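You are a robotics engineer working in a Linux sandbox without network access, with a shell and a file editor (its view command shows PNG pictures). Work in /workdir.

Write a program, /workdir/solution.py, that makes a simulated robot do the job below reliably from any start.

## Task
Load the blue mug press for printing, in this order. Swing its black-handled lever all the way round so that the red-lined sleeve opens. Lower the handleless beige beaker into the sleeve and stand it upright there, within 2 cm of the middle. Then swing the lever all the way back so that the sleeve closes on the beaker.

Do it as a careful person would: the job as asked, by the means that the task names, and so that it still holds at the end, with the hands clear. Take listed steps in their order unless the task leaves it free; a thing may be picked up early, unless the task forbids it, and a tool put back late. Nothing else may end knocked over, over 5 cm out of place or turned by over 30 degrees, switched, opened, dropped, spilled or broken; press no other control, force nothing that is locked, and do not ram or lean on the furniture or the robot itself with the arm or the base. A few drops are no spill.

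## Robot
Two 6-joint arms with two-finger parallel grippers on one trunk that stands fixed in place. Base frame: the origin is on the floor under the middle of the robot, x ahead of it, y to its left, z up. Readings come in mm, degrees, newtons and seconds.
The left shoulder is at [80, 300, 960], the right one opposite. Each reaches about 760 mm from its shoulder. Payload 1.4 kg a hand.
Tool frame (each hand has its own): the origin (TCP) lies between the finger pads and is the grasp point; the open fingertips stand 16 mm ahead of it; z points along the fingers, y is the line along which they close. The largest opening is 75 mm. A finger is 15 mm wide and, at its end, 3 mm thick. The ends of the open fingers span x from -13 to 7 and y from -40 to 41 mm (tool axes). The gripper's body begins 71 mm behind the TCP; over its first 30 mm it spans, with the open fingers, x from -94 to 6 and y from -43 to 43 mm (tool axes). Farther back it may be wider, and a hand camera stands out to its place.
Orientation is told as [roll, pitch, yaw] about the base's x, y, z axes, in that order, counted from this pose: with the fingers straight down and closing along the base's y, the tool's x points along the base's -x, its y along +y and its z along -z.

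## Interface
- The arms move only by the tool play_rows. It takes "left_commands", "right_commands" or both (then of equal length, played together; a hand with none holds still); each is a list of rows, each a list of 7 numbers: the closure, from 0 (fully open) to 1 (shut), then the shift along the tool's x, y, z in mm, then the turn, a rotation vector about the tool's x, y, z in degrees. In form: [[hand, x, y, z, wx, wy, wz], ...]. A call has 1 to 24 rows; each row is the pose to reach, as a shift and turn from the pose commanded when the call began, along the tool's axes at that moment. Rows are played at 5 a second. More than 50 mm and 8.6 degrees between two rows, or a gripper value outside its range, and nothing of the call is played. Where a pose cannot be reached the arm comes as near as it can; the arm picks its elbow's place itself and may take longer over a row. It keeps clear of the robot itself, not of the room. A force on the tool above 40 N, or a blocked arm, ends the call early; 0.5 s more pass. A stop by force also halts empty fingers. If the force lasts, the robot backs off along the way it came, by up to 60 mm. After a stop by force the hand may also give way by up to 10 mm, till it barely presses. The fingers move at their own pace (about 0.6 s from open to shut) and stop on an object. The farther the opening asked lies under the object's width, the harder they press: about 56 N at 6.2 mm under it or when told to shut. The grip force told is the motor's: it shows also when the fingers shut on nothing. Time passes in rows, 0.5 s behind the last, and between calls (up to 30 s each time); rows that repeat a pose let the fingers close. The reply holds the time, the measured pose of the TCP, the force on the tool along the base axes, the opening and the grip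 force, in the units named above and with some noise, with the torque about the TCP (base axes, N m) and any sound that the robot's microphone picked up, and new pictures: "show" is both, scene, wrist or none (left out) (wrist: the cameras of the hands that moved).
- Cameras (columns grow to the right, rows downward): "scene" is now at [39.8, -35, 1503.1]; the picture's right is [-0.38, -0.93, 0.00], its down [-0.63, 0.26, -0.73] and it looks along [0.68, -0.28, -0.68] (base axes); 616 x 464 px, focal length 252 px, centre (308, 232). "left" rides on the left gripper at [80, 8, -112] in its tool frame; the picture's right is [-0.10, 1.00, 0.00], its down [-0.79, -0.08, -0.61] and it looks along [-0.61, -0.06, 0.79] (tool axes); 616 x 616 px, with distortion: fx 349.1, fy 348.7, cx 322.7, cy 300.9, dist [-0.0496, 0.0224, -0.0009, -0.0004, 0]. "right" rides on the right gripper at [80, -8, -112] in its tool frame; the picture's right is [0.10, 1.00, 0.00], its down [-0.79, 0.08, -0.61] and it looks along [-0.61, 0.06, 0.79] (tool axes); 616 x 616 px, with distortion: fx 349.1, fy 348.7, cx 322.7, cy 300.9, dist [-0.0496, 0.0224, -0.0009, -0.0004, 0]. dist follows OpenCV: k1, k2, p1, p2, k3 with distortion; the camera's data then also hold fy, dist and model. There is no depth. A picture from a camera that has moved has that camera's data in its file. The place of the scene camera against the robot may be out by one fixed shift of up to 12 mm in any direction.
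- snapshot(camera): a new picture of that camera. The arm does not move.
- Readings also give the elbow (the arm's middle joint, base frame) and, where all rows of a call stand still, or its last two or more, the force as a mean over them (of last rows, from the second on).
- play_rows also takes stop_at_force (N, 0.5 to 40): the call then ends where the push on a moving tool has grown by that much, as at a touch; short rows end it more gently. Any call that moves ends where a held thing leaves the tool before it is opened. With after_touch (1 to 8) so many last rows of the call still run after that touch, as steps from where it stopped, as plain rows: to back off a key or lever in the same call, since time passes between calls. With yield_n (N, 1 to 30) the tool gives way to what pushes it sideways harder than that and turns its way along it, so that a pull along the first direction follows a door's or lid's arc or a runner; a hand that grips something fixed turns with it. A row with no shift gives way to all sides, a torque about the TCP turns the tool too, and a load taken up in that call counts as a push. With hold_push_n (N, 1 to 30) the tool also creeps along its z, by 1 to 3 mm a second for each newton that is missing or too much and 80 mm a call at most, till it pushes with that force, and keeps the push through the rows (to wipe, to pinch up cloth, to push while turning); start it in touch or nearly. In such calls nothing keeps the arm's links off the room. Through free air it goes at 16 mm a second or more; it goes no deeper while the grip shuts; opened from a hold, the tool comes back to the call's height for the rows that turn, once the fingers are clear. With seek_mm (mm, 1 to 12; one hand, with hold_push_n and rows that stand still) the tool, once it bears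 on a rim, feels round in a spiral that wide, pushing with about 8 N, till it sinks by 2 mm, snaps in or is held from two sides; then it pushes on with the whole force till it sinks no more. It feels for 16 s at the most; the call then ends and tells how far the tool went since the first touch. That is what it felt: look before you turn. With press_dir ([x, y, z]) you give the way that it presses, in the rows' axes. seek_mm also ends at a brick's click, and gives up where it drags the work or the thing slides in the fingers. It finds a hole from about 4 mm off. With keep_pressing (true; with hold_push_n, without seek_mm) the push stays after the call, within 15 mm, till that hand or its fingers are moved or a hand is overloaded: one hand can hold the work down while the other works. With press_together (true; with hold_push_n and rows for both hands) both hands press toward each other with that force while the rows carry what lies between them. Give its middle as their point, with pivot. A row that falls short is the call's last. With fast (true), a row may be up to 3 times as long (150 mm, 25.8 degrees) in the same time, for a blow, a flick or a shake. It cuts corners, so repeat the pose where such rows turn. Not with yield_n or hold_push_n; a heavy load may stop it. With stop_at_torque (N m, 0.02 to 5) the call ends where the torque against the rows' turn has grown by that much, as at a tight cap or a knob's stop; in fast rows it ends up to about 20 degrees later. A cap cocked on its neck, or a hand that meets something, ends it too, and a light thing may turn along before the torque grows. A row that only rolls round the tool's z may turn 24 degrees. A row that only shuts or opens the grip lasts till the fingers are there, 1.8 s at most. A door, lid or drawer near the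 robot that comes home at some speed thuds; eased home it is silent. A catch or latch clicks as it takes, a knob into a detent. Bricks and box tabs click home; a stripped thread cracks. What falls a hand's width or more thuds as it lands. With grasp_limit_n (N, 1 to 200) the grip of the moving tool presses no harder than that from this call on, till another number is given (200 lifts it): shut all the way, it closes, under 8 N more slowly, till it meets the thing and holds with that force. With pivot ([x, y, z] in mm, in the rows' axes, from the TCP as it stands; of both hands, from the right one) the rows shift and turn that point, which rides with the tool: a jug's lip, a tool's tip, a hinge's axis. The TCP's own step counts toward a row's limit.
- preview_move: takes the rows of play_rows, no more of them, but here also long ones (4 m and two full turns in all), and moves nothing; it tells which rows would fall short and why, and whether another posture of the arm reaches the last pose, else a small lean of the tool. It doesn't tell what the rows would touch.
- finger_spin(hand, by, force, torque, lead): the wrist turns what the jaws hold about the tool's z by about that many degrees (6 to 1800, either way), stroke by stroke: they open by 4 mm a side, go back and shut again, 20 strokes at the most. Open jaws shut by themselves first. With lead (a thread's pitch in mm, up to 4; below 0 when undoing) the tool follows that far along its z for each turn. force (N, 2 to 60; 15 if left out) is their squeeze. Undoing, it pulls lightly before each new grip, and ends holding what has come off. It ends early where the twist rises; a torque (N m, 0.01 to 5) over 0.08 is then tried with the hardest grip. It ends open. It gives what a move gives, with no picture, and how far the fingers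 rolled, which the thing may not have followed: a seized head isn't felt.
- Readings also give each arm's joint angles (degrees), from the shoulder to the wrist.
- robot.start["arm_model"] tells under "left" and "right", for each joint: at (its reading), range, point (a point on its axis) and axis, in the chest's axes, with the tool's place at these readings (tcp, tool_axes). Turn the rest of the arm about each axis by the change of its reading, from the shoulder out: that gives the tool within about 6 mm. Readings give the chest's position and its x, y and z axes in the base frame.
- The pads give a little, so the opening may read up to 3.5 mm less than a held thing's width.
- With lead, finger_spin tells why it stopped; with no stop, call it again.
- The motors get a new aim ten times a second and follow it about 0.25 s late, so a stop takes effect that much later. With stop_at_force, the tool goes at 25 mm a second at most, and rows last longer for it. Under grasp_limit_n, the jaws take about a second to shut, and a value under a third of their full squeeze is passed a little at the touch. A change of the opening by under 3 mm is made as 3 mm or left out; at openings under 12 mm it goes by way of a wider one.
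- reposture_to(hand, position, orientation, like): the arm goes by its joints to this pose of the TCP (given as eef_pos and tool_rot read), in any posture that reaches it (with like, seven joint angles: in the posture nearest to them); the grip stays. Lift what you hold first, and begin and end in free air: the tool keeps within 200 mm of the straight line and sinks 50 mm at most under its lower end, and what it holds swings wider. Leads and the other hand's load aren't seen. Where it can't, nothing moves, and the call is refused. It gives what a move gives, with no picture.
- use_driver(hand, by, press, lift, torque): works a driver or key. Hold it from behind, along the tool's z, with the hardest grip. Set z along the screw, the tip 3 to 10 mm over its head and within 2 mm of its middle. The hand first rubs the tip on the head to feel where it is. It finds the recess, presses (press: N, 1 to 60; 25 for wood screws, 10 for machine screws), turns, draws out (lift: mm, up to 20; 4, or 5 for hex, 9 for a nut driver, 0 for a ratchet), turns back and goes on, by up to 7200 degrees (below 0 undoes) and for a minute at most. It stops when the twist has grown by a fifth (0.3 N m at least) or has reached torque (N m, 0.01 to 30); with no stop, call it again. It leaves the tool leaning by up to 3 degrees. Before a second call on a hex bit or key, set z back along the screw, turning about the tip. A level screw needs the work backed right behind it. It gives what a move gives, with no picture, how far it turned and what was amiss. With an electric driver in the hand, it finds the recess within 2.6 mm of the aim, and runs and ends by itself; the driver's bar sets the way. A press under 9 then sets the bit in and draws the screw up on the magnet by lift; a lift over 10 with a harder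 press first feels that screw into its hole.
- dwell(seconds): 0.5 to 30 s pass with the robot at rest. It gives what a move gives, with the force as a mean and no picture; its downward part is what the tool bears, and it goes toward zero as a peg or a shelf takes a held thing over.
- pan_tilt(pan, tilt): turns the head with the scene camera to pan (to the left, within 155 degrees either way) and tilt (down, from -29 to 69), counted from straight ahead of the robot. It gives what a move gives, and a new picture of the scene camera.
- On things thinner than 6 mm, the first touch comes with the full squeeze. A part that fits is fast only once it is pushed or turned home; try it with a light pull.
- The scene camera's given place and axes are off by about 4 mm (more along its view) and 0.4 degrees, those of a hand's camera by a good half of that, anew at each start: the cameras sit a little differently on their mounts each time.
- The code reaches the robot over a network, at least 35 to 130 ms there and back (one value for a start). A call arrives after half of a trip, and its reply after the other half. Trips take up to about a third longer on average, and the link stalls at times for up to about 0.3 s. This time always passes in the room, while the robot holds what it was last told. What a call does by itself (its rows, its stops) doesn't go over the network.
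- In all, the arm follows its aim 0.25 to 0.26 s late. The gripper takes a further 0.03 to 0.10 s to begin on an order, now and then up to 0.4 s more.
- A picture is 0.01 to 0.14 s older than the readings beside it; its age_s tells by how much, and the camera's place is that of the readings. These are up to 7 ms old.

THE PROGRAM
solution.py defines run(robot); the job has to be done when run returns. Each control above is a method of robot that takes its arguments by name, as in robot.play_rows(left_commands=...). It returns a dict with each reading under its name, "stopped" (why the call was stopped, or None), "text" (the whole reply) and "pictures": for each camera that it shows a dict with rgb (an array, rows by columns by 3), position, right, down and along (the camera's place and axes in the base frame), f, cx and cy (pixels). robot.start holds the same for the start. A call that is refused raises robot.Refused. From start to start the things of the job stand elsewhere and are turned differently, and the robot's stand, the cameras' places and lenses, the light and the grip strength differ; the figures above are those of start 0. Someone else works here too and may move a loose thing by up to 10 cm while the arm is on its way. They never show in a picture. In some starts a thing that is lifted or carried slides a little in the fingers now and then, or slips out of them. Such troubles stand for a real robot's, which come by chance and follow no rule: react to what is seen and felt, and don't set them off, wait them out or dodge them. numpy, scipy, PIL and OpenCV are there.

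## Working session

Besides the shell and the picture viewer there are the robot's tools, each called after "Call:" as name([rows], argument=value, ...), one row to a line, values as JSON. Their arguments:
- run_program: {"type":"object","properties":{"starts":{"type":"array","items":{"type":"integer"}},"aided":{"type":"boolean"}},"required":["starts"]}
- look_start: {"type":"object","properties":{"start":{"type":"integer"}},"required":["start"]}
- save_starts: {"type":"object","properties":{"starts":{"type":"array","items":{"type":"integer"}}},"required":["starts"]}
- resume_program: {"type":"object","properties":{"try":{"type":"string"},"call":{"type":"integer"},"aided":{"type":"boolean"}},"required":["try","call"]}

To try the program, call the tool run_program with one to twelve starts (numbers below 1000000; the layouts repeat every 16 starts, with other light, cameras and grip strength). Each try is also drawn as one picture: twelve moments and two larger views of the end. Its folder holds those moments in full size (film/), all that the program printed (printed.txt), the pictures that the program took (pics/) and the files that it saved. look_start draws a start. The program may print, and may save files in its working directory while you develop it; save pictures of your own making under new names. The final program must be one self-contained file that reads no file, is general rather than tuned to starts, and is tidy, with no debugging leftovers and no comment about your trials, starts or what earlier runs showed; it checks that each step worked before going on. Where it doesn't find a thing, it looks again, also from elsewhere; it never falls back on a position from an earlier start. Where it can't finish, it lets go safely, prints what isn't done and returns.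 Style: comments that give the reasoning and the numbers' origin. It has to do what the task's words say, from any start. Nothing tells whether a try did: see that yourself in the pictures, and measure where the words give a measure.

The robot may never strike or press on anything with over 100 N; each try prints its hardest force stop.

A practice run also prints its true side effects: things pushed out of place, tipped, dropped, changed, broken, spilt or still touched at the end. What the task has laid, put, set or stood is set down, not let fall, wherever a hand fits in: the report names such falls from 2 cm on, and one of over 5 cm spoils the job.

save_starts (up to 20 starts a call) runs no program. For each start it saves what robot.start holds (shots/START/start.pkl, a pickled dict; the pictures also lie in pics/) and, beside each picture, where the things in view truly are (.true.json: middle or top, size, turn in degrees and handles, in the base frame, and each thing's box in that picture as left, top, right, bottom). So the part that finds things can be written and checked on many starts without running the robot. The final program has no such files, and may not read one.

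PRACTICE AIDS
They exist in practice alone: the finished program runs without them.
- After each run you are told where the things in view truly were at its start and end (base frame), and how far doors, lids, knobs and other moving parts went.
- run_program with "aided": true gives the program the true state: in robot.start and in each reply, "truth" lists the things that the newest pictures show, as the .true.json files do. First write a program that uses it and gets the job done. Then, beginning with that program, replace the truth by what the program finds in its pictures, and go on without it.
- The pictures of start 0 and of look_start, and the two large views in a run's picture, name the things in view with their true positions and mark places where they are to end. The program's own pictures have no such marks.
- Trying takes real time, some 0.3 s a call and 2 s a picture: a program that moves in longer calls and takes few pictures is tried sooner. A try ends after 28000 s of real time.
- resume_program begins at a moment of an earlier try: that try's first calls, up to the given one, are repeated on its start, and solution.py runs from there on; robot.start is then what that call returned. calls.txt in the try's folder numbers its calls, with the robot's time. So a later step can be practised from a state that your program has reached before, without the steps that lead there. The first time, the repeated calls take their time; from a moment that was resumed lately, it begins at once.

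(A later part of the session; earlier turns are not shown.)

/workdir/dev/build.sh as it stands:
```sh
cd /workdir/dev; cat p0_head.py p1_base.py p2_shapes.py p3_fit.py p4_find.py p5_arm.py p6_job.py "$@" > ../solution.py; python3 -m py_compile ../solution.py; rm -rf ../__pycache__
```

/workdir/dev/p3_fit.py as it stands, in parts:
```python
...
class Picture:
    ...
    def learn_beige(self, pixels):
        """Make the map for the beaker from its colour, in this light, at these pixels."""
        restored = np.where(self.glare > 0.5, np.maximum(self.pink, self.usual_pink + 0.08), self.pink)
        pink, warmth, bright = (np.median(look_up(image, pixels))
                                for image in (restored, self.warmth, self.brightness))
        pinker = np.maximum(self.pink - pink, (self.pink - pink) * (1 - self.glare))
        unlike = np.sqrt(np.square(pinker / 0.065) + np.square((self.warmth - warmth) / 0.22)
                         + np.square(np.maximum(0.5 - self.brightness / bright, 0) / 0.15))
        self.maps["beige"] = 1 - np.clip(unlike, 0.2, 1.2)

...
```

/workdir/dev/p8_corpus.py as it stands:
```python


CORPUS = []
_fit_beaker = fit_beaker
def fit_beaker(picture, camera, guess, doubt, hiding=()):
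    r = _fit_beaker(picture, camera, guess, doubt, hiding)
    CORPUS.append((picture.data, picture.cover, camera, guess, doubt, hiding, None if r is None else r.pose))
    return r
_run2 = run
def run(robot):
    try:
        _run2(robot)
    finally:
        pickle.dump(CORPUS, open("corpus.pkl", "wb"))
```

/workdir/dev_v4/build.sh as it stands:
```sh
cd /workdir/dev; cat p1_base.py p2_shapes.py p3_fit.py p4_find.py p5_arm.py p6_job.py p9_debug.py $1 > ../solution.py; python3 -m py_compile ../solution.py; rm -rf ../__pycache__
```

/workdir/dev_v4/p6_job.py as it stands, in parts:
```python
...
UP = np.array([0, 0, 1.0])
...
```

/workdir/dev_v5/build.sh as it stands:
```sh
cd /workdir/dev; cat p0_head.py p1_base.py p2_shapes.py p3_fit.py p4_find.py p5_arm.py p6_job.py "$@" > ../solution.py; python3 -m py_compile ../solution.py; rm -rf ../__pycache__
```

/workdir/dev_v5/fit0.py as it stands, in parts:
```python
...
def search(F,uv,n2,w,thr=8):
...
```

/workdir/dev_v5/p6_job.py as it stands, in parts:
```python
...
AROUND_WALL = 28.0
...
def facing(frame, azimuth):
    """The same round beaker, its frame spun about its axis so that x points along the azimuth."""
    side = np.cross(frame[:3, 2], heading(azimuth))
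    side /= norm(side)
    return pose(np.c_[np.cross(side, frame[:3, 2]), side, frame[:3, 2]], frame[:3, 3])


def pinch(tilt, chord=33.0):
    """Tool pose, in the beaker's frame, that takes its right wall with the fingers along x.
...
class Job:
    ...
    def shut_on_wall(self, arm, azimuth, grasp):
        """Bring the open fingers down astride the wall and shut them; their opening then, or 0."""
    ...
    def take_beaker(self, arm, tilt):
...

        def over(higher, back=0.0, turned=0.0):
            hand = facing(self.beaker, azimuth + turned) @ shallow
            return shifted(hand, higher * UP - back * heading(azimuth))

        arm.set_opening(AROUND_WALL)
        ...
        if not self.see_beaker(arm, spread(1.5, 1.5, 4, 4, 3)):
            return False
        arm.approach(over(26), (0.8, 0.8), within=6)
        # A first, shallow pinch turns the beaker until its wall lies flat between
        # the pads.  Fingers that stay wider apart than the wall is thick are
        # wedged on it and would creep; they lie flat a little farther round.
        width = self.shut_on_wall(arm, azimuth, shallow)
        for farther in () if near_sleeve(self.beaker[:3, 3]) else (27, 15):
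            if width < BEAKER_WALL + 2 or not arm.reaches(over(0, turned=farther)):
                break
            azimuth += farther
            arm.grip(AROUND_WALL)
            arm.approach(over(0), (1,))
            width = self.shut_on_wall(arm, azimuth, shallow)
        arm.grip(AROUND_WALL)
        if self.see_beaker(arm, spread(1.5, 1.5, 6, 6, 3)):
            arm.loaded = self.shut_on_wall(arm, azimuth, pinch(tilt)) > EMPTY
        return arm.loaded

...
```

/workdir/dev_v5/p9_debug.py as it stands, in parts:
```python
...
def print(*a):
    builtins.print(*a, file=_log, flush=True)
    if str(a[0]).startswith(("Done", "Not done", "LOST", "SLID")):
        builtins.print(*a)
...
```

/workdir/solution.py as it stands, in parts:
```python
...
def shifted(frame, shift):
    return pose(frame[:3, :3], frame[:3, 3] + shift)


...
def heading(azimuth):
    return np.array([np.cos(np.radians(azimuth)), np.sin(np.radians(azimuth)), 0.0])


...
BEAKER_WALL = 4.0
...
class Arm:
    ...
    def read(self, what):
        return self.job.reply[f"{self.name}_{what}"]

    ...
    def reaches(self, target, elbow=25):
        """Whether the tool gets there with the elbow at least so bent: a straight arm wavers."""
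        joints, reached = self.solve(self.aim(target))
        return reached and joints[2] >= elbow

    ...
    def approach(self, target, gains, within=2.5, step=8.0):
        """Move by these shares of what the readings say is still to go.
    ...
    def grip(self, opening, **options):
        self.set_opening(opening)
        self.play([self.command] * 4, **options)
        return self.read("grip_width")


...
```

View /workdir/m1.png

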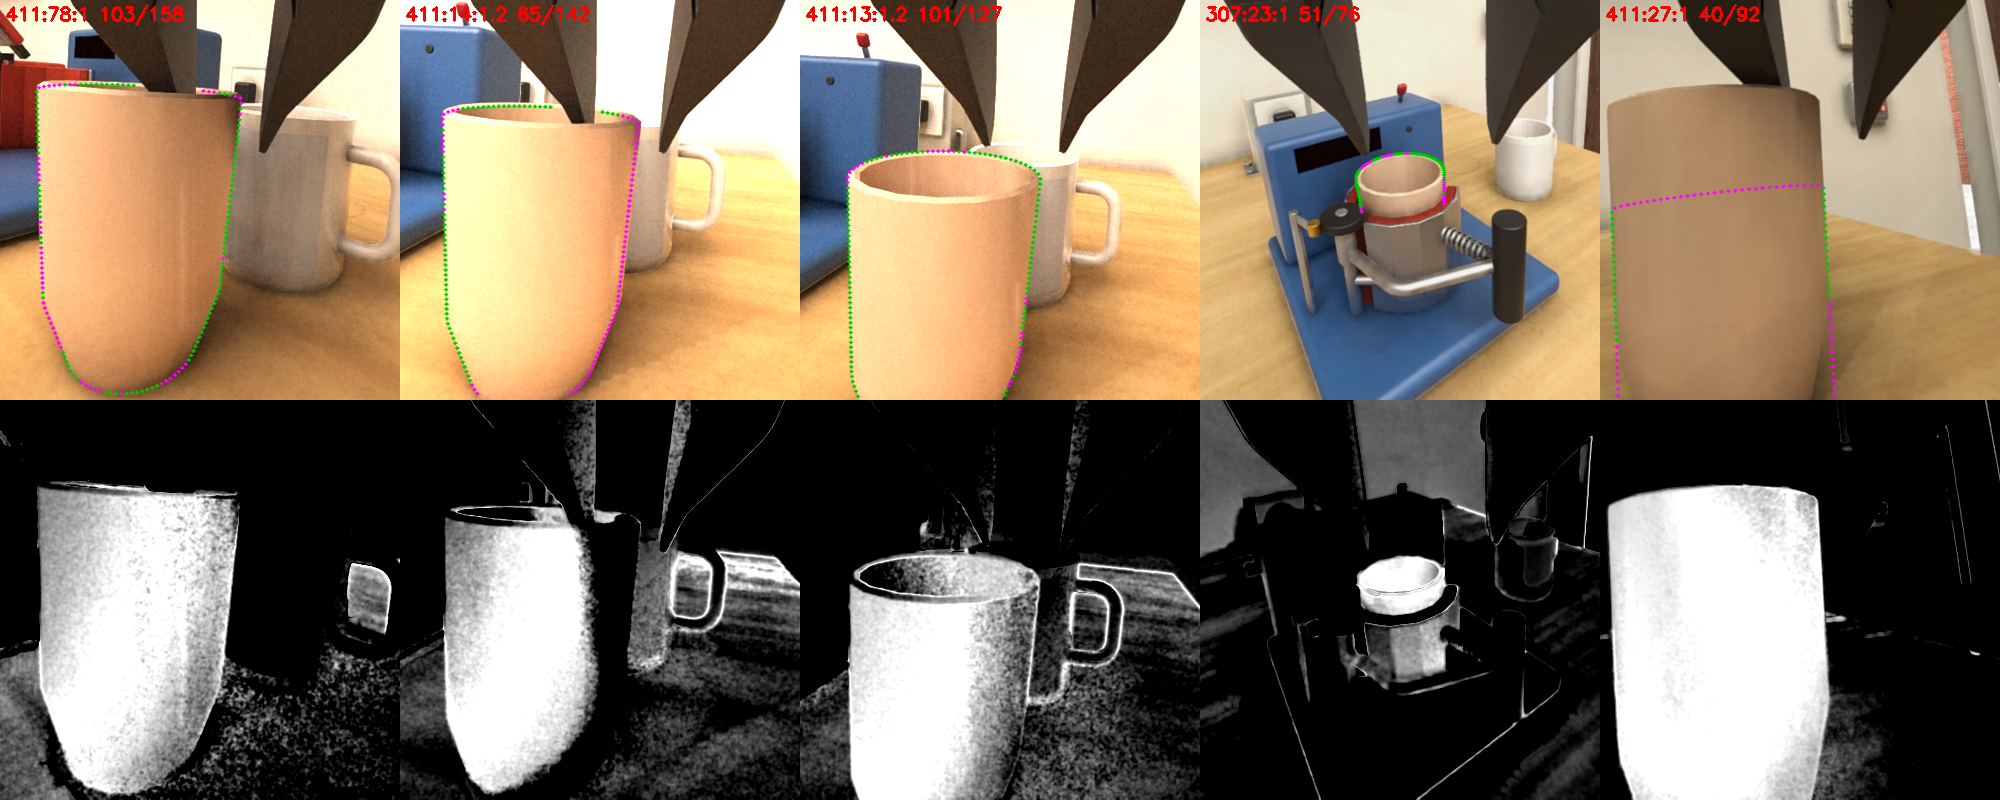

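```bash
cd /workdir; grep -v "clamp" runs/027_start411/log.txt | awk '/PLAN left/{f=1} f{print; n++} n>48{exit}' | cut -c1-190
cd dev; python3 - <<'E'
def sub(p,a,b):
    s=open(p).read()
    assert s.count(a)==1,(p,a,s.count(a))
    open(p,'w').write(s.replace(a,b))
sub('p3_fit.py','''        restored = np.where(self.glare > 0.5, np.maximum(self.pink, self.usual_pink + 0.08), self.pink)
''','''        glaring = self.glare > 0.5
        restored = np.where(glaring, np.maximum(self.pink, np.median(self.pink[~glaring]) + 0.08), self.pink)
''')
sub('p3_fit.py','''        unlike = np.sqrt(np.square(pinker / 0.065) + np.square((self.warmth - warmth) / 0.22)
''','''        warmer = (self.warmth - warmth) * (1 + 0.4 * self.glare)  # in the glare it is all there is to go by
        unlike = np.sqrt(np.square(pinker / 0.065) + np.square(warmer / 0.22)
''')
E
sh build.sh; cd ..;  OMP_NUM_THREADS=1 python3 dev/corp.py solution.py 0.6,1,1.2,1.45
```

```text
PLAN left [ 1.  0. 24.] 62
   left t 93.5 n 23 at [-117.4 -197.3  168.4] lag [-0.  -0.   0.6  1.4  3.6  1.8] q [ 33.8  33.4  66.2  22.7  80.8 -10. ] F [-1.0, 1.8, 0.9] w 27.4 0.0  
   look left 0/0 err [-5.2 -0.1  1.2  5.1  9.7 18.7] new [0. 0. 0. 0. 0. 0.] sd [0.5 0.6 0.5 4.1 3.3 2.7] False
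   beaker 96 106 foot [ -45.3 -223.3    4.1] lean 0.8
      TRUE bisque beaker [607.0, -72.0, 933.0] 0 None
   left t 96.2 n 8 at [ -74.5 -237.9  145.2] lag [ 0.1 -0.3 -0.1 -0.   2.4  4.8] q [34.8 50.8 42.7 27.7 81.  -9.9] F [-5.4, 4.4, -1.2] w 27.4 0.1  
   look left 0/0 err [-5.2 -0.   1.1  5.4 10.5 19.3] new [0. 0. 0. 0. 0. 0.] sd [0.5 0.6 0.5 4.5 3.5 3.1] False
   beaker 90 93 foot [ -43.8 -224.8    7.3] lean 1.1
      TRUE bisque beaker [607.0, -72.0, 933.0] 0 None
   left t 98.4 n 6 at [ -73.1 -239.5  133.3] lag [ 0.1 -0.5 -0.1  0.8  2.5  6.2] q [34.9 50.5 46.  24.5 81.  -9.8] F [1.0, 0.0, 1.9] w 27.4 0.1  
   left t 100.2 n 6 at [ -73.7 -240.8  124.1] lag [ 0.2 -0.5 -0.2  0.3  2.5  5.9] q [35.  50.3 48.4 22.5 81.1 -9.8] F [-1.4, 1.2, 0.6] w 27.4 0.1  
   left t 101.3 n 2 at [ -73.1 -241.7  123.6] lag [ 0.1 -0.9 -0.2  0.8  2.1  9.2] q [35.  50.4 48.8 21.7 81.1 -9.8] F [0.4, 0.1, 2.2] w 27.4 0.0  
   left t 102.4 n 2 at [ -73.3 -241.9  120.3] lag [-0.2 -0.8 -0.   0.8  1.8  9.9] q [35.  50.3 49.4 21.2 81.  -9.3] F [1.1, 0.4, 1.6] w 27.4 0.0  
   look left 0/0 err [-5.2 -0.   1.1  5.6 10.3 19.3] new [0. 0. 0. 0. 0. 0.] sd [0.5 0.6 0.5 4.6 3.5 3.2] False
   beaker 104 119 foot [ -43.7 -225.3    7.6] lean 1.7
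      TRUE bisque beaker [607.0, -72.0, 933.0] 0 None
   left t 103.8 n 2 at [ -73.9 -241.2  113.1] lag [-0.  -0.1  0.1  0.9  2.3  4.9] q [35.  50.1 51.3 19.8 81.1 -9.3] F [8.8, -5.4, 3.1] w 27.4 0.0  
   left t 104.9 n 2 at [ -74.1 -242.4  110.9] lag [ 0.1  0.3  0.3  1.   1.5 -0.9] q [35.1 50.1 51.8 19.2 81.2 -9.3] F [-4.9, 5.3, -0.8] w 27.4 0.0  
   left t 106.5 n 4 at [ -73.6 -242.5  111.8] lag [0.1 0.1 0.  1.5 1.4 0. ] q [35.1 50.1 51.8 19.  81.1 -9.5] F [-0.8, 1.2, 0.0] w 9.6 53.1  
   width 9.6
   left t 108.2 n 4 at [ -73.7 -242.5  111.4] lag [ 0.1  0.1  0.   1.4  1.4 -0.4] q [35.1 50.1 51.8 19.  81.2 -9.5] F [-1.4, 1.7, -1.3] w 27.8 0.0  
   left t 111.0 n 11 at [ -63.9 -251.8  125.9] lag [-0.3 -0.5 -0.4  0.6  1.9  7.3] q [ 41.2  57.7  35.   28.  110.1   5.9] F [-1.0, 0.5, 1.7] w 27.8 0.2  
   left t 112.1 n 2 at [ -62.8 -252.7  118.7] lag [ 0.  -0.  -0.2  1.2  1.3  3.6] q [ 41.2  59.9  31.7  30.2 110.4   6.2] F [3.1, -2.5, 0.6] w 27.8 0.1  
   look left 13/20 err [-6.3 -0.7  1.1  6.   8.4 14.9] new [ 0.   0.3  0.1 -0.2  0.8 -2.4] sd [0.6 0.6 0.6 4.2 2.9 3.4] False
   beaker 109 121 foot [ -43.7 -223.     8.9] lean 1.0
      TRUE bisque beaker [607.0, -69.0, 933.0] 0 None
   left t 114.4 n 4 at [ -61.4 -252.3  119. ] lag [-0.1 -0.6  0.2  2.6  1.7  3.9] q [ 41.3  59.7  32.5  29.1 111.    6.3] F [1.9, -0.4, 1.3] w 2.6 53.2  
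   width 2.6
   left t 116.1 n 4 at [ -62.3 -252.1  116.6] lag [ 0.1 -0.1  0.1  1.6  1.9  1.5] q [ 41.3  59.8  32.3  29.7 110.8   6.3] F [0.2, 0.4, -1.1] w 27.8 0.1  
   look left 14/20 err [-6.4 -0.6  1.1  6.2  8.6 13.4] new [-0.1  0.4  0.1 -0.1  1.1 -3.8] sd [0.6 0.6 0.6 4.2 2.9 3.4] False
   beaker 107 131 foot [ -34.8 -227.7    8.9] lean 1.4
      TRUE bisque beaker [616.0, -74.0, 933.0] 0 None
   left t 117.8 n 2 at [ -59.4 -253.9  103. ] lag [  1.4   1.3   0.5  -2.    2.3 -11.5] q [ 41.2  65.9  22.2  35.5 110.6   6.2] F [4.8, -3.0, 1.1] w 27.8 0.0  
   left t 119.7 n 6 at [ -53.1 -258.8  140.2] lag [-1.7 -1.8  0.4 -0.7 -2.2 17.4] q [ 41.   66.6  16.1  35.4 109.6   5.9] F [-3.1, 2.2, 1.8] w 27.8 0.0  
   left t 120.5 n 7 at [ -51.2 -260.1  150.6] lag [-4.7 -5.   0.5 -0.4 -6.3 44.4] q [ 41.   66.4  15.5  34.5 109.7   5.9] F [-3.2, 1.9, 2.9] w 27.8 0.0  [('left hand out of reach, approached
   look left 0/0 err [-6.3 -1.   0.7  5.2  8.9 18.1] new [0. 0. 0. 0. 0. 0.] sd [0.6 0.6 0.6 4.4 3.1 3.6] False
   beaker not seen 40 92
      TRUE bisque beaker [616.0, -74.0, 933.0] 0 None
   width 0.0
   left t 122.7 n 4 at [ -55.1 -255.4   97.2] lag [  4.6   5.2  -0.1  -5.2   6.  -52.5] q [ 40.8  67.2  21.1  35.  109.4   5.7] F [6.7, -7.0, -0.5] w 21.5 0.0  
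   left t 125.9 n 13 at [ -96.7 -240.7  176.1] lag [  3.3   3.4  -0.6   1.2   4.3 -31.5] q [ 42.4  47.8  41.1  32.3 110.5   6.2] F [-6.1, 7.2, -4.9] w 21.5 0.0  
   left t 132.3 n 25 at [-328.   222.7  237.9] lag [ 3.   3.  -0.1  8.   1.  10.4] q [-13.5 -12.8  88.4  71.6  90.9  -4.9] F [1.6, -0.5, 2.8] w 21.5 0.1  
beaker at [ -37.6 -227.2    0.6]
PLAN right [-100. -160.    0.] 48
   right t 138.3 n 18 at [ -99.5 -272.8  166.2] lag [-0.3  0.3  0.1 -3.  -2.9  1.8] q [21.  23.1 73.  38.1 98.9 10.1] F [-3.6, -1.9, -2.4] w 28.1 0.1  
   look right 44/69 err [-1.2 -1.7  1.3 21.  17.5 11.8] new [-0.  -0.3 -0.4  0.7 -0.9 -0.5] sd [0.3 0.4 0.4 2.2 1.5 1.9] False
   beaker not seen 81 170
      TRUE bisque beaker [616.0, -74.0, 933.0] 0 None
   right t 140.4 n 4 at [ -97.7 -272.2  167. ] lag [-0.1 -0.1  0.1 -1.2 -2.3  2.6] q [21.  23.2 72.8 37.7 98.9 10.1] F [-4.5, -1.2, -2.1] w 22.2 0.1  
027_start307 hand n= 23 was  20 | g0.6:  23 share 0.82 dev 0.5/3.1 | g1.0:  23 share 0.82 dev 0.5/3.1 | g1.2:  19 share 0.78 dev 1.1/6.5 | g1.45:  18 share 0.74 dev 1.5/4.3 |
027_start307 head n= 18 was   5 | g0.6:   5 share 0.91 dev 0.0/0.0 | g1.0:   5 share 0.91 dev 0.0/0.0 | g1.2:   5 share 0.95 dev 0.1/0.3 | g1.45:   5 share 0.95 dev 0.2/0.5 |
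027_start405 hand n= 12 was  12 | g0.6:  12 share 0.88 dev 0.1/0.1 | g1.0:  12 share 0.88 dev 0.1/0.1 | g1.2:  10 share 0.79 dev 1.2/8.2 | g1.45:  12 share 0.76 dev 1.1/3.6 |
027_start405 head n= 12 was   2 | g0.6:   2 share 0.91 dev 0.1/0.2 | g1.0:   2 share 0.90 dev 0.0/0.0 | g1.2:   2 share 0.98 dev 0.5/0.7 | g1.45:   2 share 0.97 dev 0.5/0.8 |
027_start409 hand n= 11 was  11 | g0.6:  11 share 0.90 dev 0.0/0.1 | g1.0:  11 share 0.90 dev 0.0/0.1 | g1.2:  11 share 0.90 dev 0.1/0.4 | g1.45:   9 share 0.77 dev 1.6/3.5 |
027_start409 head n= 12 was   2 | g0.6:   2 share 0.80 dev 0.1/0.3 | g1.0:   2 share 0.82 dev 0.0/0.0 | g1.2:   2 share 0.77 dev 0.3/0.5 | g1.45:   2 share 0.82 dev 0.2/0.2 |
027_start411 hand n= 28 was  16 | g0.6:  27 share 0.86 dev 2.0/3.7 | g1.0:  27 share 0.86 dev 2.0/3.7 | g1.2:  27 share 0.82 dev 0.8/2.4 | g1.45:  20 share 0.68 dev 0.5/2.4 |
027_start411 head n= 66 was  11 | g0.6:  11 share 0.81 dev 0.3/1.3 | g1.0:  11 share 0.79 dev 0.0/0.0 | g1.2:  11 share 0.72 dev 2.3/3.1 | g1.45:  11 share 0.73 dev 2.8/4.1 |
027_start413 hand n= 12 was  12 | g0.6:  12 share 0.90 dev 0.0/0.1 | g1.0:  12 share 0.89 dev 0.0/0.1 | g1.2:  12 share 0.87 dev 0.1/0.2 | g1.45:   8 share 0.73 dev 4.0/12.3 |
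027_start413 head n= 12 was   2 | g0.6:   2 share 0.77 dev 0.0/0.0 | g1.0:   2 share 0.78 dev 0.0/0.0 | g1.2:   2 share 0.78 dev 0.0/0.0 | g1.45:   2 share 0.88 dev 0.4/0.4 |
027_start415 hand n= 11 was  11 | g0.6:  11 share 0.88 dev 0.0/0.0 | g1.0:  11 share 0.87 dev 0.0/0.1 | g1.2:  11 share 0.87 dev 0.0/0.0 | g1.45:  11 share 0.87 dev 0.1/0.2 |
027_start415 head n= 12 was   2 | g0.6:   2 share 0.88 dev 0.0/0.0 | g1.0:   2 share 0.89 dev 0.0/0.0 | g1.2:   2 share 0.89 dev 0.0/0.0 | g1.45:   2 share 0.89 dev 0.1/0.1 |
```

```bash
cd /workdir; cat > dev/elbows.py <<'E'
import re,glob,sys
for f in sorted(glob.glob(f'/workdir/runs/{sys.argv[1]}/log.txt')):
    L=open(f).read().splitlines(); out=[]; cur=None
    for l in L:
        if l.startswith('PLAN'):
            cur=dict(plan=l.split()[1][0]+l.split()[-1]+('S' if '24.' in l else 'B'),w=[],e=[],reach=0,el=None,hold=[]); out.append(cur)
        elif l.startswith('lever') or l.startswith('beaker at'): cur=None
        elif cur is not None:
            m=re.search(r' q \[(.*?)\]',l)
            if m: cur['el']=float(m.group(1).split()[2]); cur['reach']+='reach' in l
            if l.startswith('   width'): cur['w'].append(float(l.split()[1])); cur['e'].append(round(cur['el']))
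            if l.startswith('   hold'): cur['hold'].append(l.split(']')[0].split()[-1])
            if l.startswith('LOST'): cur['hold'].append('LOST')
    for c in out:
        if len(c['w'])>2 or c['reach'] or (c['e'] and min(c['e'])<40): print(f.split('/')[-2],c['plan'],c['w'],c['e'],'REACH'*c['reach'],c['hold'])
E
python3 dev/elbows.py '0[12][0-9]_*' | tail -60
```

```text
011_start75 l64S [] [] REACH ['4.4', '4.7', '4.3', '4.5', '4.6', '4.7']
017_start18 r60S [] [] REACH ['-0.8', '-0.7', '3.', '4.']
017_start37 l50S [] [] REACH ['1.', '6.3', '6.3', '6.3']
017_start58 r54S [] [] REACH ['2.4', '2.5', '2.6', '2.8']
017_start75 l54S [] [] REACH ['0.7', 'LOST']
018_start12 l60S [7.3, 2.7, 3.0] [58, 44, 41] REACH ['LOST']
018_start17 r50S [9.9, 3.1, 3.1] [98, 91, 90]  ['0.6', '0.5', '0.8', '0.8', '0.9']
018_start75 l58S [6.1, 2.7, 3.0] [88, 79, 75]  ['1.1', '0.9', '1.', '0.9']
019_start101 l58S [6.8, 3.2, 3.2] [53, 33, 29]  ['-1.4', '-1.5', '-1.4', '-1.2', '-1.4']
019_start104 r50S [8.4, 2.8, 4.0] [113, 107, 109]  ['1.6', '1.2', '1.7', '1.9', '2.']
019_start106 r56S [6.8, 8.8, 7.6] [123, 119, 118]  ['2.3', '2.2', '2.2', '2.5', '2.5']
020_start207 r50S [8.3, 2.9, 3.2] [122, 118, 118]  ['1.4', '1.7', '1.8', '1.8']
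020_start208 r56S [8.4, 2.8, 3.2] [111, 106, 104]  ['1.7', '1.7', '1.4', '1.7', '1.7']
020_start209 r50S [8.0, 10.9, 9.0] [100, 95, 97]  ['-0.1', 'LOST']
021_start204 l60S [8.1, 2.8, 3.1] [59, 45, 44]  ['-1.5', '-1.7', '-1.6', '-1.7', '-1.8']
021_start207 r50S [8.3, 2.9, 4.0] [122, 118, 119]  ['0.9', '1.1', '1.', '1.2']
021_start209 r50S [8.2, 10.5, 11.3] [100, 95, 96]  ['-0.3', '-0.5', '0.7', '0.7', '0.8']
022_start300 l62S [7.3, 2.8, 2.9] [63, 53, 49]  ['3.', '3.', '2.9', '2.9']
022_start302 l58S [6.8, 2.8, 3.7] [58, 47, 44]  ['-0.6', '-0.7', '-0.8', '-0.8']
022_start304 r58S [9.0, 2.7, 3.1] [114, 109, 106]  ['0.8', '0.8', '0.9', '0.7']
022_start305 r50S [6.6, 2.7, 3.1] [96, 90, 89]  ['1.2', '0.9', '1.3', '1.2']
022_start307 r54S [7.5, 2.9, 3.2] [127, 122, 120]  ['1.6', '1.7', '1.4', '1.7']
022_start308 l58S [6.5, 2.5, 2.9] [56, 40, 39]  ['0.9', '0.9', '0.9', '1.1']
023_start315 r48B [8.6, 6.7, 3.5] [62, 49, 45]  ['1.3', '1.3']
027_start307 r54S [7.0, 2.9, 3.2] [127, 122, 119]  ['1.7', '1.8', '1.4', '1.8']
027_start405 l60S [7.8, 2.8, 3.2] [55, 40, 37]  ['-1.3', '-1.2', '2.1', '2.3']
027_start411 l62S [9.6, 2.6, 0.0] [52, 32, 16] REACH []
027_start411 r48B [9.6, 7.0, 0.0] [62, 48, 50]  []
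027_start413 r56S [8.6, 3.0, 3.5] [126, 121, 122]  ['3.1', '3.', '3.', '2.9']
027_start415 r50S [9.1, 3.0, 3.4] [122, 117, 117]  ['1.6', '1.9', '1.8']
```

```bash
cd /workdir/dev; python3 - <<'E'
def sub(p,a,b):
    s=open(p).read()
    assert s.count(a)==1,(p,a,s.count(a))
    open(p,'w').write(s.replace(a,b))
sub('p6_job.py','''            if width < BEAKER_WALL + 2 or not arm.reaches(over(0, turned=farther)):
                break
            azimuth += farther
            arm.grip(AROUND_WALL)
            arm.approach(over(0), (1,))
            width = self.shut_on_wall(arm, azimuth, shallow)
''','''            wedged = width >= BEAKER_WALL + 2
            if wedged and arm.reaches(facing(self.beaker, azimuth + farther) @ pinch(tilt), elbow=34):
                azimuth += farther
                arm.grip(AROUND_WALL)
                arm.approach(over(0), (1,))
                width = self.shut_on_wall(arm, azimuth, shallow)
''')
sub('p6_job.py','''        def over(higher, back=0.0, turned=0.0):
            hand = facing(self.beaker, azimuth + turned) @ shallow
            return shifted(hand, higher * UP - back * heading(azimuth))
''','''        def over(higher, back=0.0):
            return shifted(facing(self.beaker, azimuth) @ shallow, higher * UP - back * heading(azimuth))
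''')
E
sh build.sh; awk 'length>110{print FILENAME": "FNR": "length}' ../solution.py; sed -n '/^class Picture/,/def project/p' ../solution.py; cd ..; OMP_NUM_THREADS=1 python3 dev/heads.py solution.py 1,1.2 | tail -2; sh dev/build.sh p9_debug.py p8_corpus.py
```

```text
class Picture:
    """One camera picture with its lens, and colour maps in which each kind of part is high."""

    def __init__(self, data):
        self.data = data
        self.stated_pose = pose(
            Rotation.from_matrix(np.c_[data["right"], data["down"], data["along"]]).as_matrix(),
            data["position"])
        self.rgb = cv2.GaussianBlur(data["rgb"].astype(np.float32), (0, 0), 0.7)
        self.size = np.array(self.rgb.shape[1::-1])
        self.cover = []  # clouds, in camera axes, of what stands in the way
        red, green, blue = np.moveaxis(cv2.GaussianBlur(self.rgb, (0, 0), 0.7) + 4, 2, 0)
        # Logs of colour ratios hardly change with shade, and a colour cast only
        # offsets them.  The weight 0.42 makes wood, wall and white china alike,
        # and leaves the beaker about 0.08 above them all.
        self.warmth = np.log(green / blue)
        self.pink = np.log(red / green) - 0.42 * self.warmth
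        self.usual_pink = np.median(self.pink)
        # Within a tenth of the camera's ceiling the red is cut off, so that the
        # beaker's rim and lit side may be pinker than they look.
        glare = np.clip((red / np.percentile(red, 99.8) - 0.9) / 0.05, 0, 1)
        self.glare = cv2.dilate(glare, np.ones((3, 3)))
        brightest = self.rgb.max(axis=2)
        self.blue = np.clip((self.rgb[..., 2] - self.rgb[..., 0]) / (brightest + 20), -0.2, 0.4)
        # The maps are scaled so that a good edge is a step of about 1.  Seen at a
        # glancing angle the blue paint turns grey, but stays darker than the room.
        self.maps = {
            "blue": self.blue - 0.7 * np.log(self.rgb[..., 0] + 40),
            "dark": -1.4 * np.log(brightest + 20),
        }
        self.brightness = brightest

    def learn_beige(self, pixels):
        """Make the map for the beaker from its colour, in this light, at these pixels."""
        glaring = self.glare > 0.5
        restored = np.where(glaring, np.maximum(self.pink, np.median(self.pink[~glaring]) + 0.08), self.pink)
        pink, warmth, bright = (np.median(look_up(image, pixels))
                                for image in (restored, self.warmth, self.brightness))
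        pinker = np.maximum(self.pink - pink, (self.pink - pink) * (1 - self.glare))
        warmer = (self.warmth - warmth) * (1 + 0.4 * self.glare)  # in the glare it is all there is to go by
        unlike = np.sqrt(np.square(pinker / 0.065) + np.square(warmer / 0.22)
                         + np.square(np.maximum(0.5 - self.brightness / bright, 0) / 0.15))
        self.maps["beige"] = 1 - np.clip(unlike, 0.2, 1.2)

    def project(self, points):
gain 1.0 none ['545', '552', '529', '577', '513', '561', '554', '568', '520', '504', '8', '536', '593', '1', '584'] wrong [] mean 10.4
gain 1.2 none ['519', '575', '545', '552', '529', '577', '513', '561', '568', '520', '504', '8', '536', '593', '1', '584'] wrong [] mean 10.3
```

Call:
run_program(starts=[411,307,519,575,584,593], aided=true)

```text
start 411: the program ran to its end; ended at 264 s after 144 calls; force stops 0; side effects: none; picture: runs/033_start411/film.png
truly, at the start (base frame, mm): mug press clamp middle [578.0, 158.0, 974.0], turned to 58.0 degrees (shut 0.0, open 58.0); bisque beaker middle [607.0, -72.0, 933.0], turned 170.0 degrees; mug press cradle top [648.0, 150.0, 904.0], turned -90.0 degrees; hardboard place mat middle [563.0, 430.0, 886.0], turned -87.0 degrees; hardboard place mat middle [563.0, 430.0, 882.0], turned -90.0 degrees; mug press jaw middle [623.0, 154.0, 949.0], turned to -0.0 degrees (shut 0.0, open 14.0); transfer card middle [728.0, 430.0, 883.0], turned -93.0 degrees; transfer card middle [728.0, 430.0, 881.0], turned -90.0 degrees; mug press middle [683.0, 150.0, 960.0], turned -90.0 degrees; mug with transfer middle [718.0, -97.0, 927.0], turned -90.0 degrees; screen bench fourth unit top drawer middle [667.0, 557.0, 741.0], slid to 0.0 (shut 0.0,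 open 380.0)
truly, at the end (base frame, mm): mug press clamp middle [578.0, 158.0, 974.0], turned to 57.9 degrees (shut 0.0, open 58.0); bisque beaker middle [656.0, 152.0, 958.0], turned -130.0 degrees; hardboard place mat middle [563.0, 430.0, 886.0], turned -87.0 degrees; hardboard place mat middle [563.0, 430.0, 882.0], turned -90.0 degrees; mug press jaw middle [621.0, 154.0, 949.0], turned to 2.3 degrees (shut 0.0, open 14.0)
truly, parts that move: mug press clamp turns from 0 (shut) to 58 (open) degrees: 58 at the start, -0 to 58 on the way, 57.9 at the end; mug press jaw turns from 0 (shut) to 14 (open) degrees: -0 at the start, -0 to 2.4 on the way, 2.3 at the end; screen bench fourth unit top drawer slides from 0 (shut) to 380 (open) mm: 0 at the start, 0 to 0 on the way, 0 at the end; mug press power switch turns from -24 (shut) to 24 (open) degrees: -24 at the start, -24 to -24 on the way, -24 at the end; heat press heat dial turns from 0 (shut) to 180 (open) degrees: 0 at the start, 0 to 0 on the way, 0 at the end
LOST
Done: the beaker stands in the closed sleeve, 8 mm from its middle.

start 307: the program ran to its end; ended at 196 s after 100 calls; force stops 0; side effects: none; picture: runs/033_start307/film.png
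truly, at the start (base frame, mm): mug press clamp middle [528.0, 8.0, 974.0], turned to 58.0 degrees (shut 0.0, open 58.0); bisque beaker middle [451.0, -224.0, 933.0], turned -79.0 degrees; mug press cradle top [598.0, 0.0, 904.0], turned -90.0 degrees; hardboard place mat middle [513.0, 280.0, 886.0], turned -87.0 degrees; hardboard place mat middle [513.0, 280.0, 882.0], turned -90.0 degrees; heat press heat dial middle [599.0, 465.0, 922.0], turned to 0.0 degrees (shut 0.0, open 180.0); transfer card middle [678.0, 280.0, 883.0], turned -93.0 degrees; transfer card middle [678.0, 280.0, 881.0], turned -90.0 degrees; screen bench fourth unit top drawer middle [617.0, 407.0, 741.0], slid to 0.0 (shut 0.0, open 380.0); heat press power switch middle [631.0, 480.0, 1015.0], turned to -24.0 degrees (shut -24.0, open 24.0); mug press jaw middle [573.0, 4.0, 949.0], turned to -0.0 degrees (shut 0.0, open 14.0); mug with transfer middle [668.0, -247.0, 927.0], turned -90.0 degrees; screen bench fourth unit second drawer middle [617.0, 407.0, 595.0], slid to 0.0 (shut 0.0, open 380.0); mug press middle [633.0, 0.0, 960.0], turned -90.0 degrees; heat press middle [698.0, 625.0, 947.0], turned -90.0 degrees
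truly, at the end (base frame, mm): mug press clamp middle [528.0, 8.0, 974.0], turned to 57.9 degrees (shut 0.0, open 58.0); bisque beaker middle [605.0, 3.0, 958.0], turned -49.0 degrees; mug press cradle top [598.0, 0.0, 904.0], turned -90.0 degrees; hardboard place mat middle [513.0, 280.0, 886.0], turned -87.0 degrees; hardboard place mat middle [513.0, 280.0, 882.0], turned -90.0 degrees; heat press power switch middle [631.0, 480.0, 1015.0], turned to -24.0 degrees (shut -24.0, open 24.0); heat press heat dial middle [599.0, 465.0, 922.0], turned to 0.0 degrees (shut 0.0, open 180.0); mug with transfer middle [668.0, -247.0, 927.0], turned -90.0 degrees; transfer card middle [678.0, 280.0, 883.0], turned -93.0 degrees; transfer card middle [678.0, 280.0, 881.0], turned -90.0 degrees
truly, parts that move: mug press clamp turns from 0 (shut) to 58 (open) degrees: 58 at the start, -0 to 58 on the way, 57.9 at the end; heat press heat dial turns from 0 (shut) to 180 (open) degrees: 0 at the start, 0 to 0 on the way, 0 at the end; screen bench fourth unit top drawer slides from 0 (shut) to 380 (open) mm: 0 at the start, 0 to 0 on the way, 0 at the end; heat press power switch turns from -24 (shut) to 24 (open) degrees: -24 at the start, -24 to -24 on the way, -24 at the end; mug press jaw turns from 0 (shut) to 14 (open) degrees: -0 at the start, -0 to 2.9 on the way, 2.7 at the end; screen bench fourth unit second drawer slides from 0 (shut) to 380 (open) mm: 0 at the start, 0 to 0 on the way, 0 at the end; mug press power switch turns from -24 (shut) to 24 (open) degrees: -24 at the start, -24 to -24 on the way, -24 at the end
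Done: the beaker stands in the closed sleeve, 9 mm from its middle.

start 519: the program ran to its end; ended at 151 s after 84 calls; force stops 0; side effects: none; picture: runs/033_start519/film.png
truly, at the start (base frame, mm): mug press clamp middle [578.0, 158.0, 974.0], turned to 58.0 degrees (shut 0.0, open 58.0); bisque beaker middle [572.0, -141.0, 933.0], turned -2.0 degrees; mug press cradle top [648.0, 150.0, 904.0], turned -90.0 degrees; hardboard place mat middle [563.0, 430.0, 886.0], turned -87.0 degrees; hardboard place mat middle [563.0, 430.0, 882.0], turned -90.0 degrees; mug press jaw middle [623.0, 154.0, 949.0], turned to -0.0 degrees (shut 0.0, open 14.0); transfer card middle [728.0, 430.0, 883.0], turned -93.0 degrees; transfer card middle [728.0, 430.0, 881.0], turned -90.0 degrees; mug press middle [683.0, 150.0, 960.0], turned -90.0 degrees; mug with transfer middle [718.0, -97.0, 927.0], turned -90.0 degrees; screen bench fourth unit top drawer middle [667.0, 557.0, 741.0], slid to 0.0 (shut 0.0, open 380.0)
truly, at the end (base frame, mm): mug press clamp middle [578.0, 158.0, 974.0], turned to 57.9 degrees (shut 0.0, open 58.0); bisque beaker middle [657.0, 152.0, 959.0], turned 54.0 degrees; hardboard place mat middle [563.0, 430.0, 886.0], turned -87.0 degrees; hardboard place mat middle [563.0, 430.0, 882.0], turned -90.0 degrees; mug press jaw middle [621.0, 154.0, 949.0], turned to 2.1 degrees (shut 0.0, open 14.0)
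truly, parts that move: mug press clamp turns from 0 (shut) to 58 (open) degrees: 58 at the start, -0 to 58 on the way, 57.9 at the end; mug press jaw turns from 0 (shut) to 14 (open) degrees: -0 at the start, -0 to 2.2 on the way, 2.1 at the end; screen bench fourth unit top drawer slides from 0 (shut) to 380 (open) mm: 0 at the start, 0 to 0 on the way, 0 at the end; mug press power switch turns from -24 (shut) to 24 (open) degrees: -24 at the start, -24 to -24 on the way, -24 at the end
Done: the beaker stands in the closed sleeve, 8 mm from its middle.

start 575: the program ran to its end; ended at 167 s after 93 calls; force stops 0; side effects: none; picture: runs/033_start575/film.png
truly, at the start (base frame, mm): mug press clamp middle [528.0, -42.0, 974.0], turned to 58.0 degrees (shut 0.0, open 58.0); bisque beaker middle [454.0, -140.0, 933.0], turned -91.0 degrees; hardboard place mat middle [513.0, 230.0, 886.0], turned -87.0 degrees; hardboard place mat middle [513.0, 230.0, 882.0], turned -90.0 degrees; heat press heat dial middle [599.0, 415.0, 922.0], turned to 0.0 degrees (shut 0.0, open 180.0); mug with transfer middle [668.0, -297.0, 927.0], turned -90.0 degrees; screen bench fourth unit top drawer middle [617.0, 357.0, 741.0], slid to 0.0 (shut 0.0, open 380.0); transfer card middle [678.0, 230.0, 883.0], turned -93.0 degrees; transfer card middle [678.0, 230.0, 881.0], turned -90.0 degrees; heat press power switch middle [631.0, 430.0, 1015.0], turned to -24.0 degrees (shut -24.0, open 24.0); mug press jaw middle [573.0, -46.0, 949.0], turned to -0.0 degrees (shut 0.0, open 14.0); screen bench fourth unit second drawer middle [617.0, 357.0, 595.0], slid to 0.0 (shut 0.0, open 380.0); mug press middle [633.0, -50.0, 960.0], turned -90.0 degrees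; heat press middle [698.0, 575.0, 947.0], turned -90.0 degrees; screen bench fifth unit door middle [449.0, -212.0, 466.0], turned to 0.0 degrees (shut 0.0, open 95.0)
truly, at the end (base frame, mm): mug press clamp middle [528.0, -41.0, 974.0], turned to 57.9 degrees (shut 0.0, open 58.0); bisque beaker middle [605.0, -46.0, 959.0], turned -105.0 degrees; mug press cradle top [598.0, -50.0, 904.0], turned -90.0 degrees; hardboard place mat middle [513.0, 230.0, 886.0], turned -87.0 degrees; hardboard place mat middle [513.0, 230.0, 882.0], turned -90.0 degrees; heat press power switch middle [631.0, 430.0, 1015.0], turned to -24.0 degrees (shut -24.0, open 24.0); heat press heat dial middle [599.0, 415.0, 922.0], turned to 0.0 degrees (shut 0.0, open 180.0); mug with transfer middle [668.0, -297.0, 927.0], turned -90.0 degrees; mug press jaw middle [570.0, -45.0, 949.0], turned to 2.7 degrees (shut 0.0, open 14.0); heat press hot plate middle [683.0, 620.0, 1117.0], slid to -0.0 (shut 0.0, open 14.0); transfer card middle [678.0, 230.0, 883.0], turned -93.0 degrees; transfer card middle [678.0, 230.0, 881.0], turned -90.0 degrees
truly, parts that move: mug press clamp turns from 0 (shut) to 58 (open) degrees: 58 at the start, -0 to 58 on the way, 57.9 at the end; heat press heat dial turns from 0 (shut) to 180 (open) degrees: 0 at the start, 0 to 0 on the way, 0 at the end; screen bench fourth unit top drawer slides from 0 (shut) to 380 (open) mm: 0 at the start, 0 to 0 on the way, 0 at the end; heat press power switch turns from -24 (shut) to 24 (open) degrees: -24 at the start, -24 to -24 on the way, -24 at the end; mug press jaw turns from 0 (shut) to 14 (open) degrees: -0 at the start, -0 to 2.8 on the way, 2.7 at the end; screen bench fourth unit second drawer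 slides from 0 (shut) to 380 (open) mm: 0 at the start, 0 to 0 on the way, 0 at the end; screen bench fifth unit door turns from 0 (shut) to 95 (open) degrees: 0 at the start, 0 to 0 on the way, 0 at the end; heat press hot plate slides from 0 (shut) to 14 (open) mm: -0 at the start, -0 to -0 on the way, -0 at the end
Done: the beaker stands in the closed sleeve, 8 mm from its middle.

start 584: the program ran to its end; ended at 170 s after 92 calls; force stops 0; side effects: none; picture: runs/033_start584/film.png
truly, at the start (base frame, mm): mug press clamp middle [528.0, -42.0, 974.0], turned to 58.0 degrees (shut 0.0, open 58.0); bisque beaker middle [511.0, -326.0, 933.0], turned 55.0 degrees; mug press cradle top [598.0, -50.0, 904.0], turned -90.0 degrees; hardboard place mat middle [513.0, 230.0, 886.0], turned -87.0 degrees; hardboard place mat middle [513.0, 230.0, 882.0], turned -90.0 degrees; heat press heat dial middle [599.0, 415.0, 922.0], turned to 0.0 degrees (shut 0.0, open 180.0); screen bench fourth unit top drawer middle [617.0, 357.0, 741.0], slid to 0.0 (shut 0.0, open 380.0); transfer card middle [678.0, 230.0, 883.0], turned -93.0 degrees; transfer card middle [678.0, 230.0, 881.0], turned -90.0 degrees; mug with transfer middle [668.0, -297.0, 927.0], turned -90.0 degrees; screen bench fourth unit second drawer middle [617.0, 357.0, 595.0], slid to 0.0 (shut 0.0, open 380.0); mug press jaw middle [573.0, -46.0, 949.0], turned to -0.0 degrees (shut 0.0, open 14.0); heat press middle [698.0, 575.0, 947.0], turned -90.0 degrees
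truly, at the end (base frame, mm): mug press clamp middle [528.0, -42.0, 974.0], turned to 57.9 degrees (shut 0.0, open 58.0); bisque beaker middle [605.0, -48.0, 958.0], turned 72.0 degrees; mug press cradle top [598.0, -50.0, 904.0], turned -90.0 degrees; hardboard place mat middle [513.0, 230.0, 886.0], turned -87.0 degrees; hardboard place mat middle [513.0, 230.0, 882.0], turned -90.0 degrees; heat press power switch middle [631.0, 430.0, 1015.0], turned to -24.0 degrees (shut -24.0, open 24.0); heat press heat dial middle [599.0, 415.0, 922.0], turned to 0.0 degrees (shut 0.0, open 180.0); mug with transfer middle [668.0, -297.0, 927.0], turned -90.0 degrees; mug press jaw middle [570.0, -46.0, 949.0], turned to 2.6 degrees (shut 0.0, open 14.0); transfer card middle [678.0, 230.0, 883.0], turned -93.0 degrees; transfer card middle [678.0, 230.0, 881.0], turned -90.0 degrees; heat press hot plate middle [683.0, 620.0, 1117.0], slid to -0.0 (shut 0.0, open 14.0)
truly, parts that move: mug press clamp turns from 0 (shut) to 58 (open) degrees: 58 at the start, -0 to 58 on the way, 57.9 at the end; heat press heat dial turns from 0 (shut) to 180 (open) degrees: 0 at the start, 0 to 0 on the way, 0 at the end; screen bench fourth unit top drawer slides from 0 (shut) to 380 (open) mm: 0 at the start, 0 to 0 on the way, 0 at the end; screen bench fourth unit second drawer slides from 0 (shut) to 380 (open) mm: 0 at the start, 0 to 0 on the way, 0 at the end; mug press jaw turns from 0 (shut) to 14 (open) degrees: -0 at the start, -0 to 2.8 on the way, 2.6 at the end; heat press hot plate slides from 0 (shut) to 14 (open) mm: -0 at the start, -0 to -0 on the way, -0 at the end; mug press power switch turns from -24 (shut) to 24 (open) degrees: -24 at the start, -24 to -24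 on the way, -24 at the end; heat press power switch turns from -24 (shut) to 24 (open) degrees: -24 at the start, -24 to -24 on the way, -24 at the end
Done: the beaker stands in the closed sleeve, 6 mm from its middle.

start 593: the program ran to its end; ended at 171 s after 89 calls; force stops 0; side effects: none; picture: runs/033_start593/film.png
truly, at the start (base frame, mm): mug press clamp middle [528.0, -42.0, 974.0], turned to 58.0 degrees (shut 0.0, open 58.0); bisque beaker middle [560.0, -301.0, 933.0], turned 76.0 degrees; mug press cradle top [598.0, -50.0, 904.0], turned -90.0 degrees; hardboard place mat middle [513.0, 230.0, 886.0], turned -87.0 degrees; hardboard place mat middle [513.0, 230.0, 882.0], turned -90.0 degrees; heat press heat dial middle [599.0, 415.0, 922.0], turned to 0.0 degrees (shut 0.0, open 180.0); screen bench fourth unit top drawer middle [617.0, 357.0, 741.0], slid to 0.0 (shut 0.0, open 380.0); mug with transfer middle [668.0, -297.0, 927.0], turned -90.0 degrees; transfer card middle [678.0, 230.0, 883.0], turned -93.0 degrees; transfer card middle [678.0, 230.0, 881.0], turned -90.0 degrees; mug press jaw middle [573.0, -46.0, 949.0], turned to -0.0 degrees (shut 0.0, open 14.0); screen bench fourth unit second drawer middle [617.0, 357.0, 595.0], slid to 0.0 (shut 0.0, open 380.0); mug press middle [633.0, -50.0, 960.0], turned -90.0 degrees; heat press middle [698.0, 575.0, 947.0], turned -90.0 degrees; screen bench fifth unit door middle [449.0, -212.0, 466.0], turned to 0.0 degrees (shut 0.0, open 95.0)
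truly, at the end (base frame, mm): mug press clamp middle [528.0, -42.0, 974.0], turned to 57.9 degrees (shut 0.0, open 58.0); bisque beaker middle [605.0, -47.0, 959.0], turned 73.0 degrees; mug press cradle top [598.0, -50.0, 904.0], turned -90.0 degrees; hardboard place mat middle [513.0, 230.0, 886.0], turned -87.0 degrees; hardboard place mat middle [513.0, 230.0, 882.0], turned -90.0 degrees; heat press power switch middle [631.0, 430.0, 1015.0], turned to -24.0 degrees (shut -24.0, open 24.0); heat press heat dial middle [599.0, 415.0, 922.0], turned to 0.0 degrees (shut 0.0, open 180.0); mug with transfer middle [668.0, -297.0, 927.0], turned -90.0 degrees; transfer card middle [678.0, 230.0, 883.0], turned -93.0 degrees; transfer card middle [678.0, 230.0, 881.0], turned -90.0 degrees; mug press jaw middle [570.0, -46.0, 949.0], turned to 2.6 degrees (shut 0.0, open 14.0); heat press hot plate middle [683.0, 620.0, 1117.0], slid to -0.0 (shut 0.0, open 14.0); heat press middle [698.0, 575.0, 947.0], turned -90.0 degrees
truly, parts that move: mug press clamp turns from 0 (shut) to 58 (open) degrees: 58 at the start, -0 to 58 on the way, 57.9 at the end; heat press heat dial turns from 0 (shut) to 180 (open) degrees: 0 at the start, 0 to 0 on the way, 0 at the end; screen bench fourth unit top drawer slides from 0 (shut) to 380 (open) mm: 0 at the start, 0 to 0 on the way, 0 at the end; mug press jaw turns from 0 (shut) to 14 (open) degrees: -0 at the start, -0 to 2.7 on the way, 2.6 at the end; screen bench fourth unit second drawer slides from 0 (shut) to 380 (open) mm: 0 at the start, 0 to 0 on the way, 0 at the end; screen bench fifth unit door turns from 0 (shut) to 95 (open) degrees: 0 at the start, 0 to 0 on the way, 0 at the end; heat press hot plate slides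 from 0 (shut) to 14 (open) mm: -0 at the start, -0 to -0 on the way, -0 at the end; heat press power switch turns from -24 (shut) to 24 (open) degrees: -24 at the start, -24 to -24 on the way, -24 at the end
Done: the beaker stands in the closed sleeve, 7 mm from its middle.
```

```bash
cd /workdir; for d in runs/033_*; do echo == $d; grep -v "clamp" $d/log.txt | awk '/PLAN|LOST|stands|width|set down/{printf "%s | ", $0} /not seen/{printf "%s", $0; getline; printf " %s | ", $0}' | tr -s ' ' | cut -c1-900; echo; done; grep -h "^   beaker [0-9]" runs/033_*/log.txt | awk '{print $2/$3}' | sort -n | head -8 | tr '\n' ' '; echo; grep -h "look" runs/033_*/log.txt | grep False | awk '{split($3,a,"/"); if (a[2]>45) print}' | cut -c1-60
```

```text
== runs/033_start307
PLAN right [ 1. 0. 24.] 54 | beaker not seen 22 170 TRUE bisque beaker [489.0, -311.0, 933.0] 0 None | PLAN right [ 1. 0. 24.] 56 | beaker not seen 64 129 TRUE bisque beaker [489.0, -311.0, 933.0] 0 None | PLAN right [ 1. 0. 24.] 56 | beaker not seen 70 129 TRUE bisque beaker [489.0, -311.0, 933.0] 0 None | PLAN right [ 1. 0. 24.] 56 | width 2.6 | width 3.2 | beaker not seen 65 135 TRUE bisque beaker [479.0, -319.0, 950.0] 6 None | beaker not seen 68 149 TRUE bisque beaker [479.0, -319.0, 950.0] 6 None | set down True [ 7.3 2.3 26.6] | stands True | stands True | Done: the beaker stands in the closed sleeve, 9 mm from its middle. | 

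== runs/033_start411
PLAN right [-100. -160. 0.] 48 | width 3.0 | width 3.3 | set down True [ -94.1 -164.1 2.9] | PLAN left [ 1. 0. 24.] 58 | beaker not seen 3 99 TRUE bisque beaker [566.0, -105.0, 933.0] 0 None | PLAN left [ 1. 0. 24.] 60 | width 2.6 | width 3.0 | LOST | PLAN left [ 1. 0. 24.] 58 | width 2.6 | width 3.0 | set down True [ 4.3 -0.4 25.9] | stands True | stands True | Done: the beaker stands in the closed sleeve, 8 mm from its middle. | 

== runs/033_start519
PLAN left [ 1. 0. 24.] 62 | width 3.0 | width 3.0 | set down True [ 4.4 -0.4 24.9] | stands True | stands True | Done: the beaker stands in the closed sleeve, 8 mm from its middle. | 

== runs/033_start575
PLAN right [ 1. 0. 24.] 52 | width 10.3 | width 3.1 | width 3.4 | set down True [ 6.7 3. 25. ] | stands True | stands True | Done: the beaker stands in the closed sleeve, 8 mm from its middle. | 

== runs/033_start584
PLAN right [ 1. 0. 24.] 52 | beaker not seen 24 170 TRUE bisque beaker [512.0, -264.0, 933.0] 0 None | PLAN right [ 1. 0. 24.] 50 | width 2.8 | width 3.8 | set down True [ 6.3 2.4 26.2] | stands True | stands True | Done: the beaker stands in the closed sleeve, 6 mm from its middle. | 

== runs/033_start593
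PLAN right [ 1. 0. 24.] 52 | beaker not seen 15 150 TRUE bisque beaker [539.0, -236.0, 933.0] 0 None | PLAN right [ 1. 0. 24.] 52 | width 3.1 | width 3.1 | set down True [ 4. 1.7 26.6] | stands True | stands True | Done: the beaker stands in the closed sleeve, 7 mm from its middle. | 

0.555556 0.604651 0.636364 0.742647 0.786885 0.786885 0.796178 0.805755 
   look right 69/116 err [-0.6 -1.9  1.2 15.5  9.9 12.5] new
   look right 35/54 err [  0.3   7.7  -0.2   6.9  -0.5 -23.7
   look right 24/48 err [ 1.4 -1.4  2.9 -1.1  6.1 18.5] new 
```

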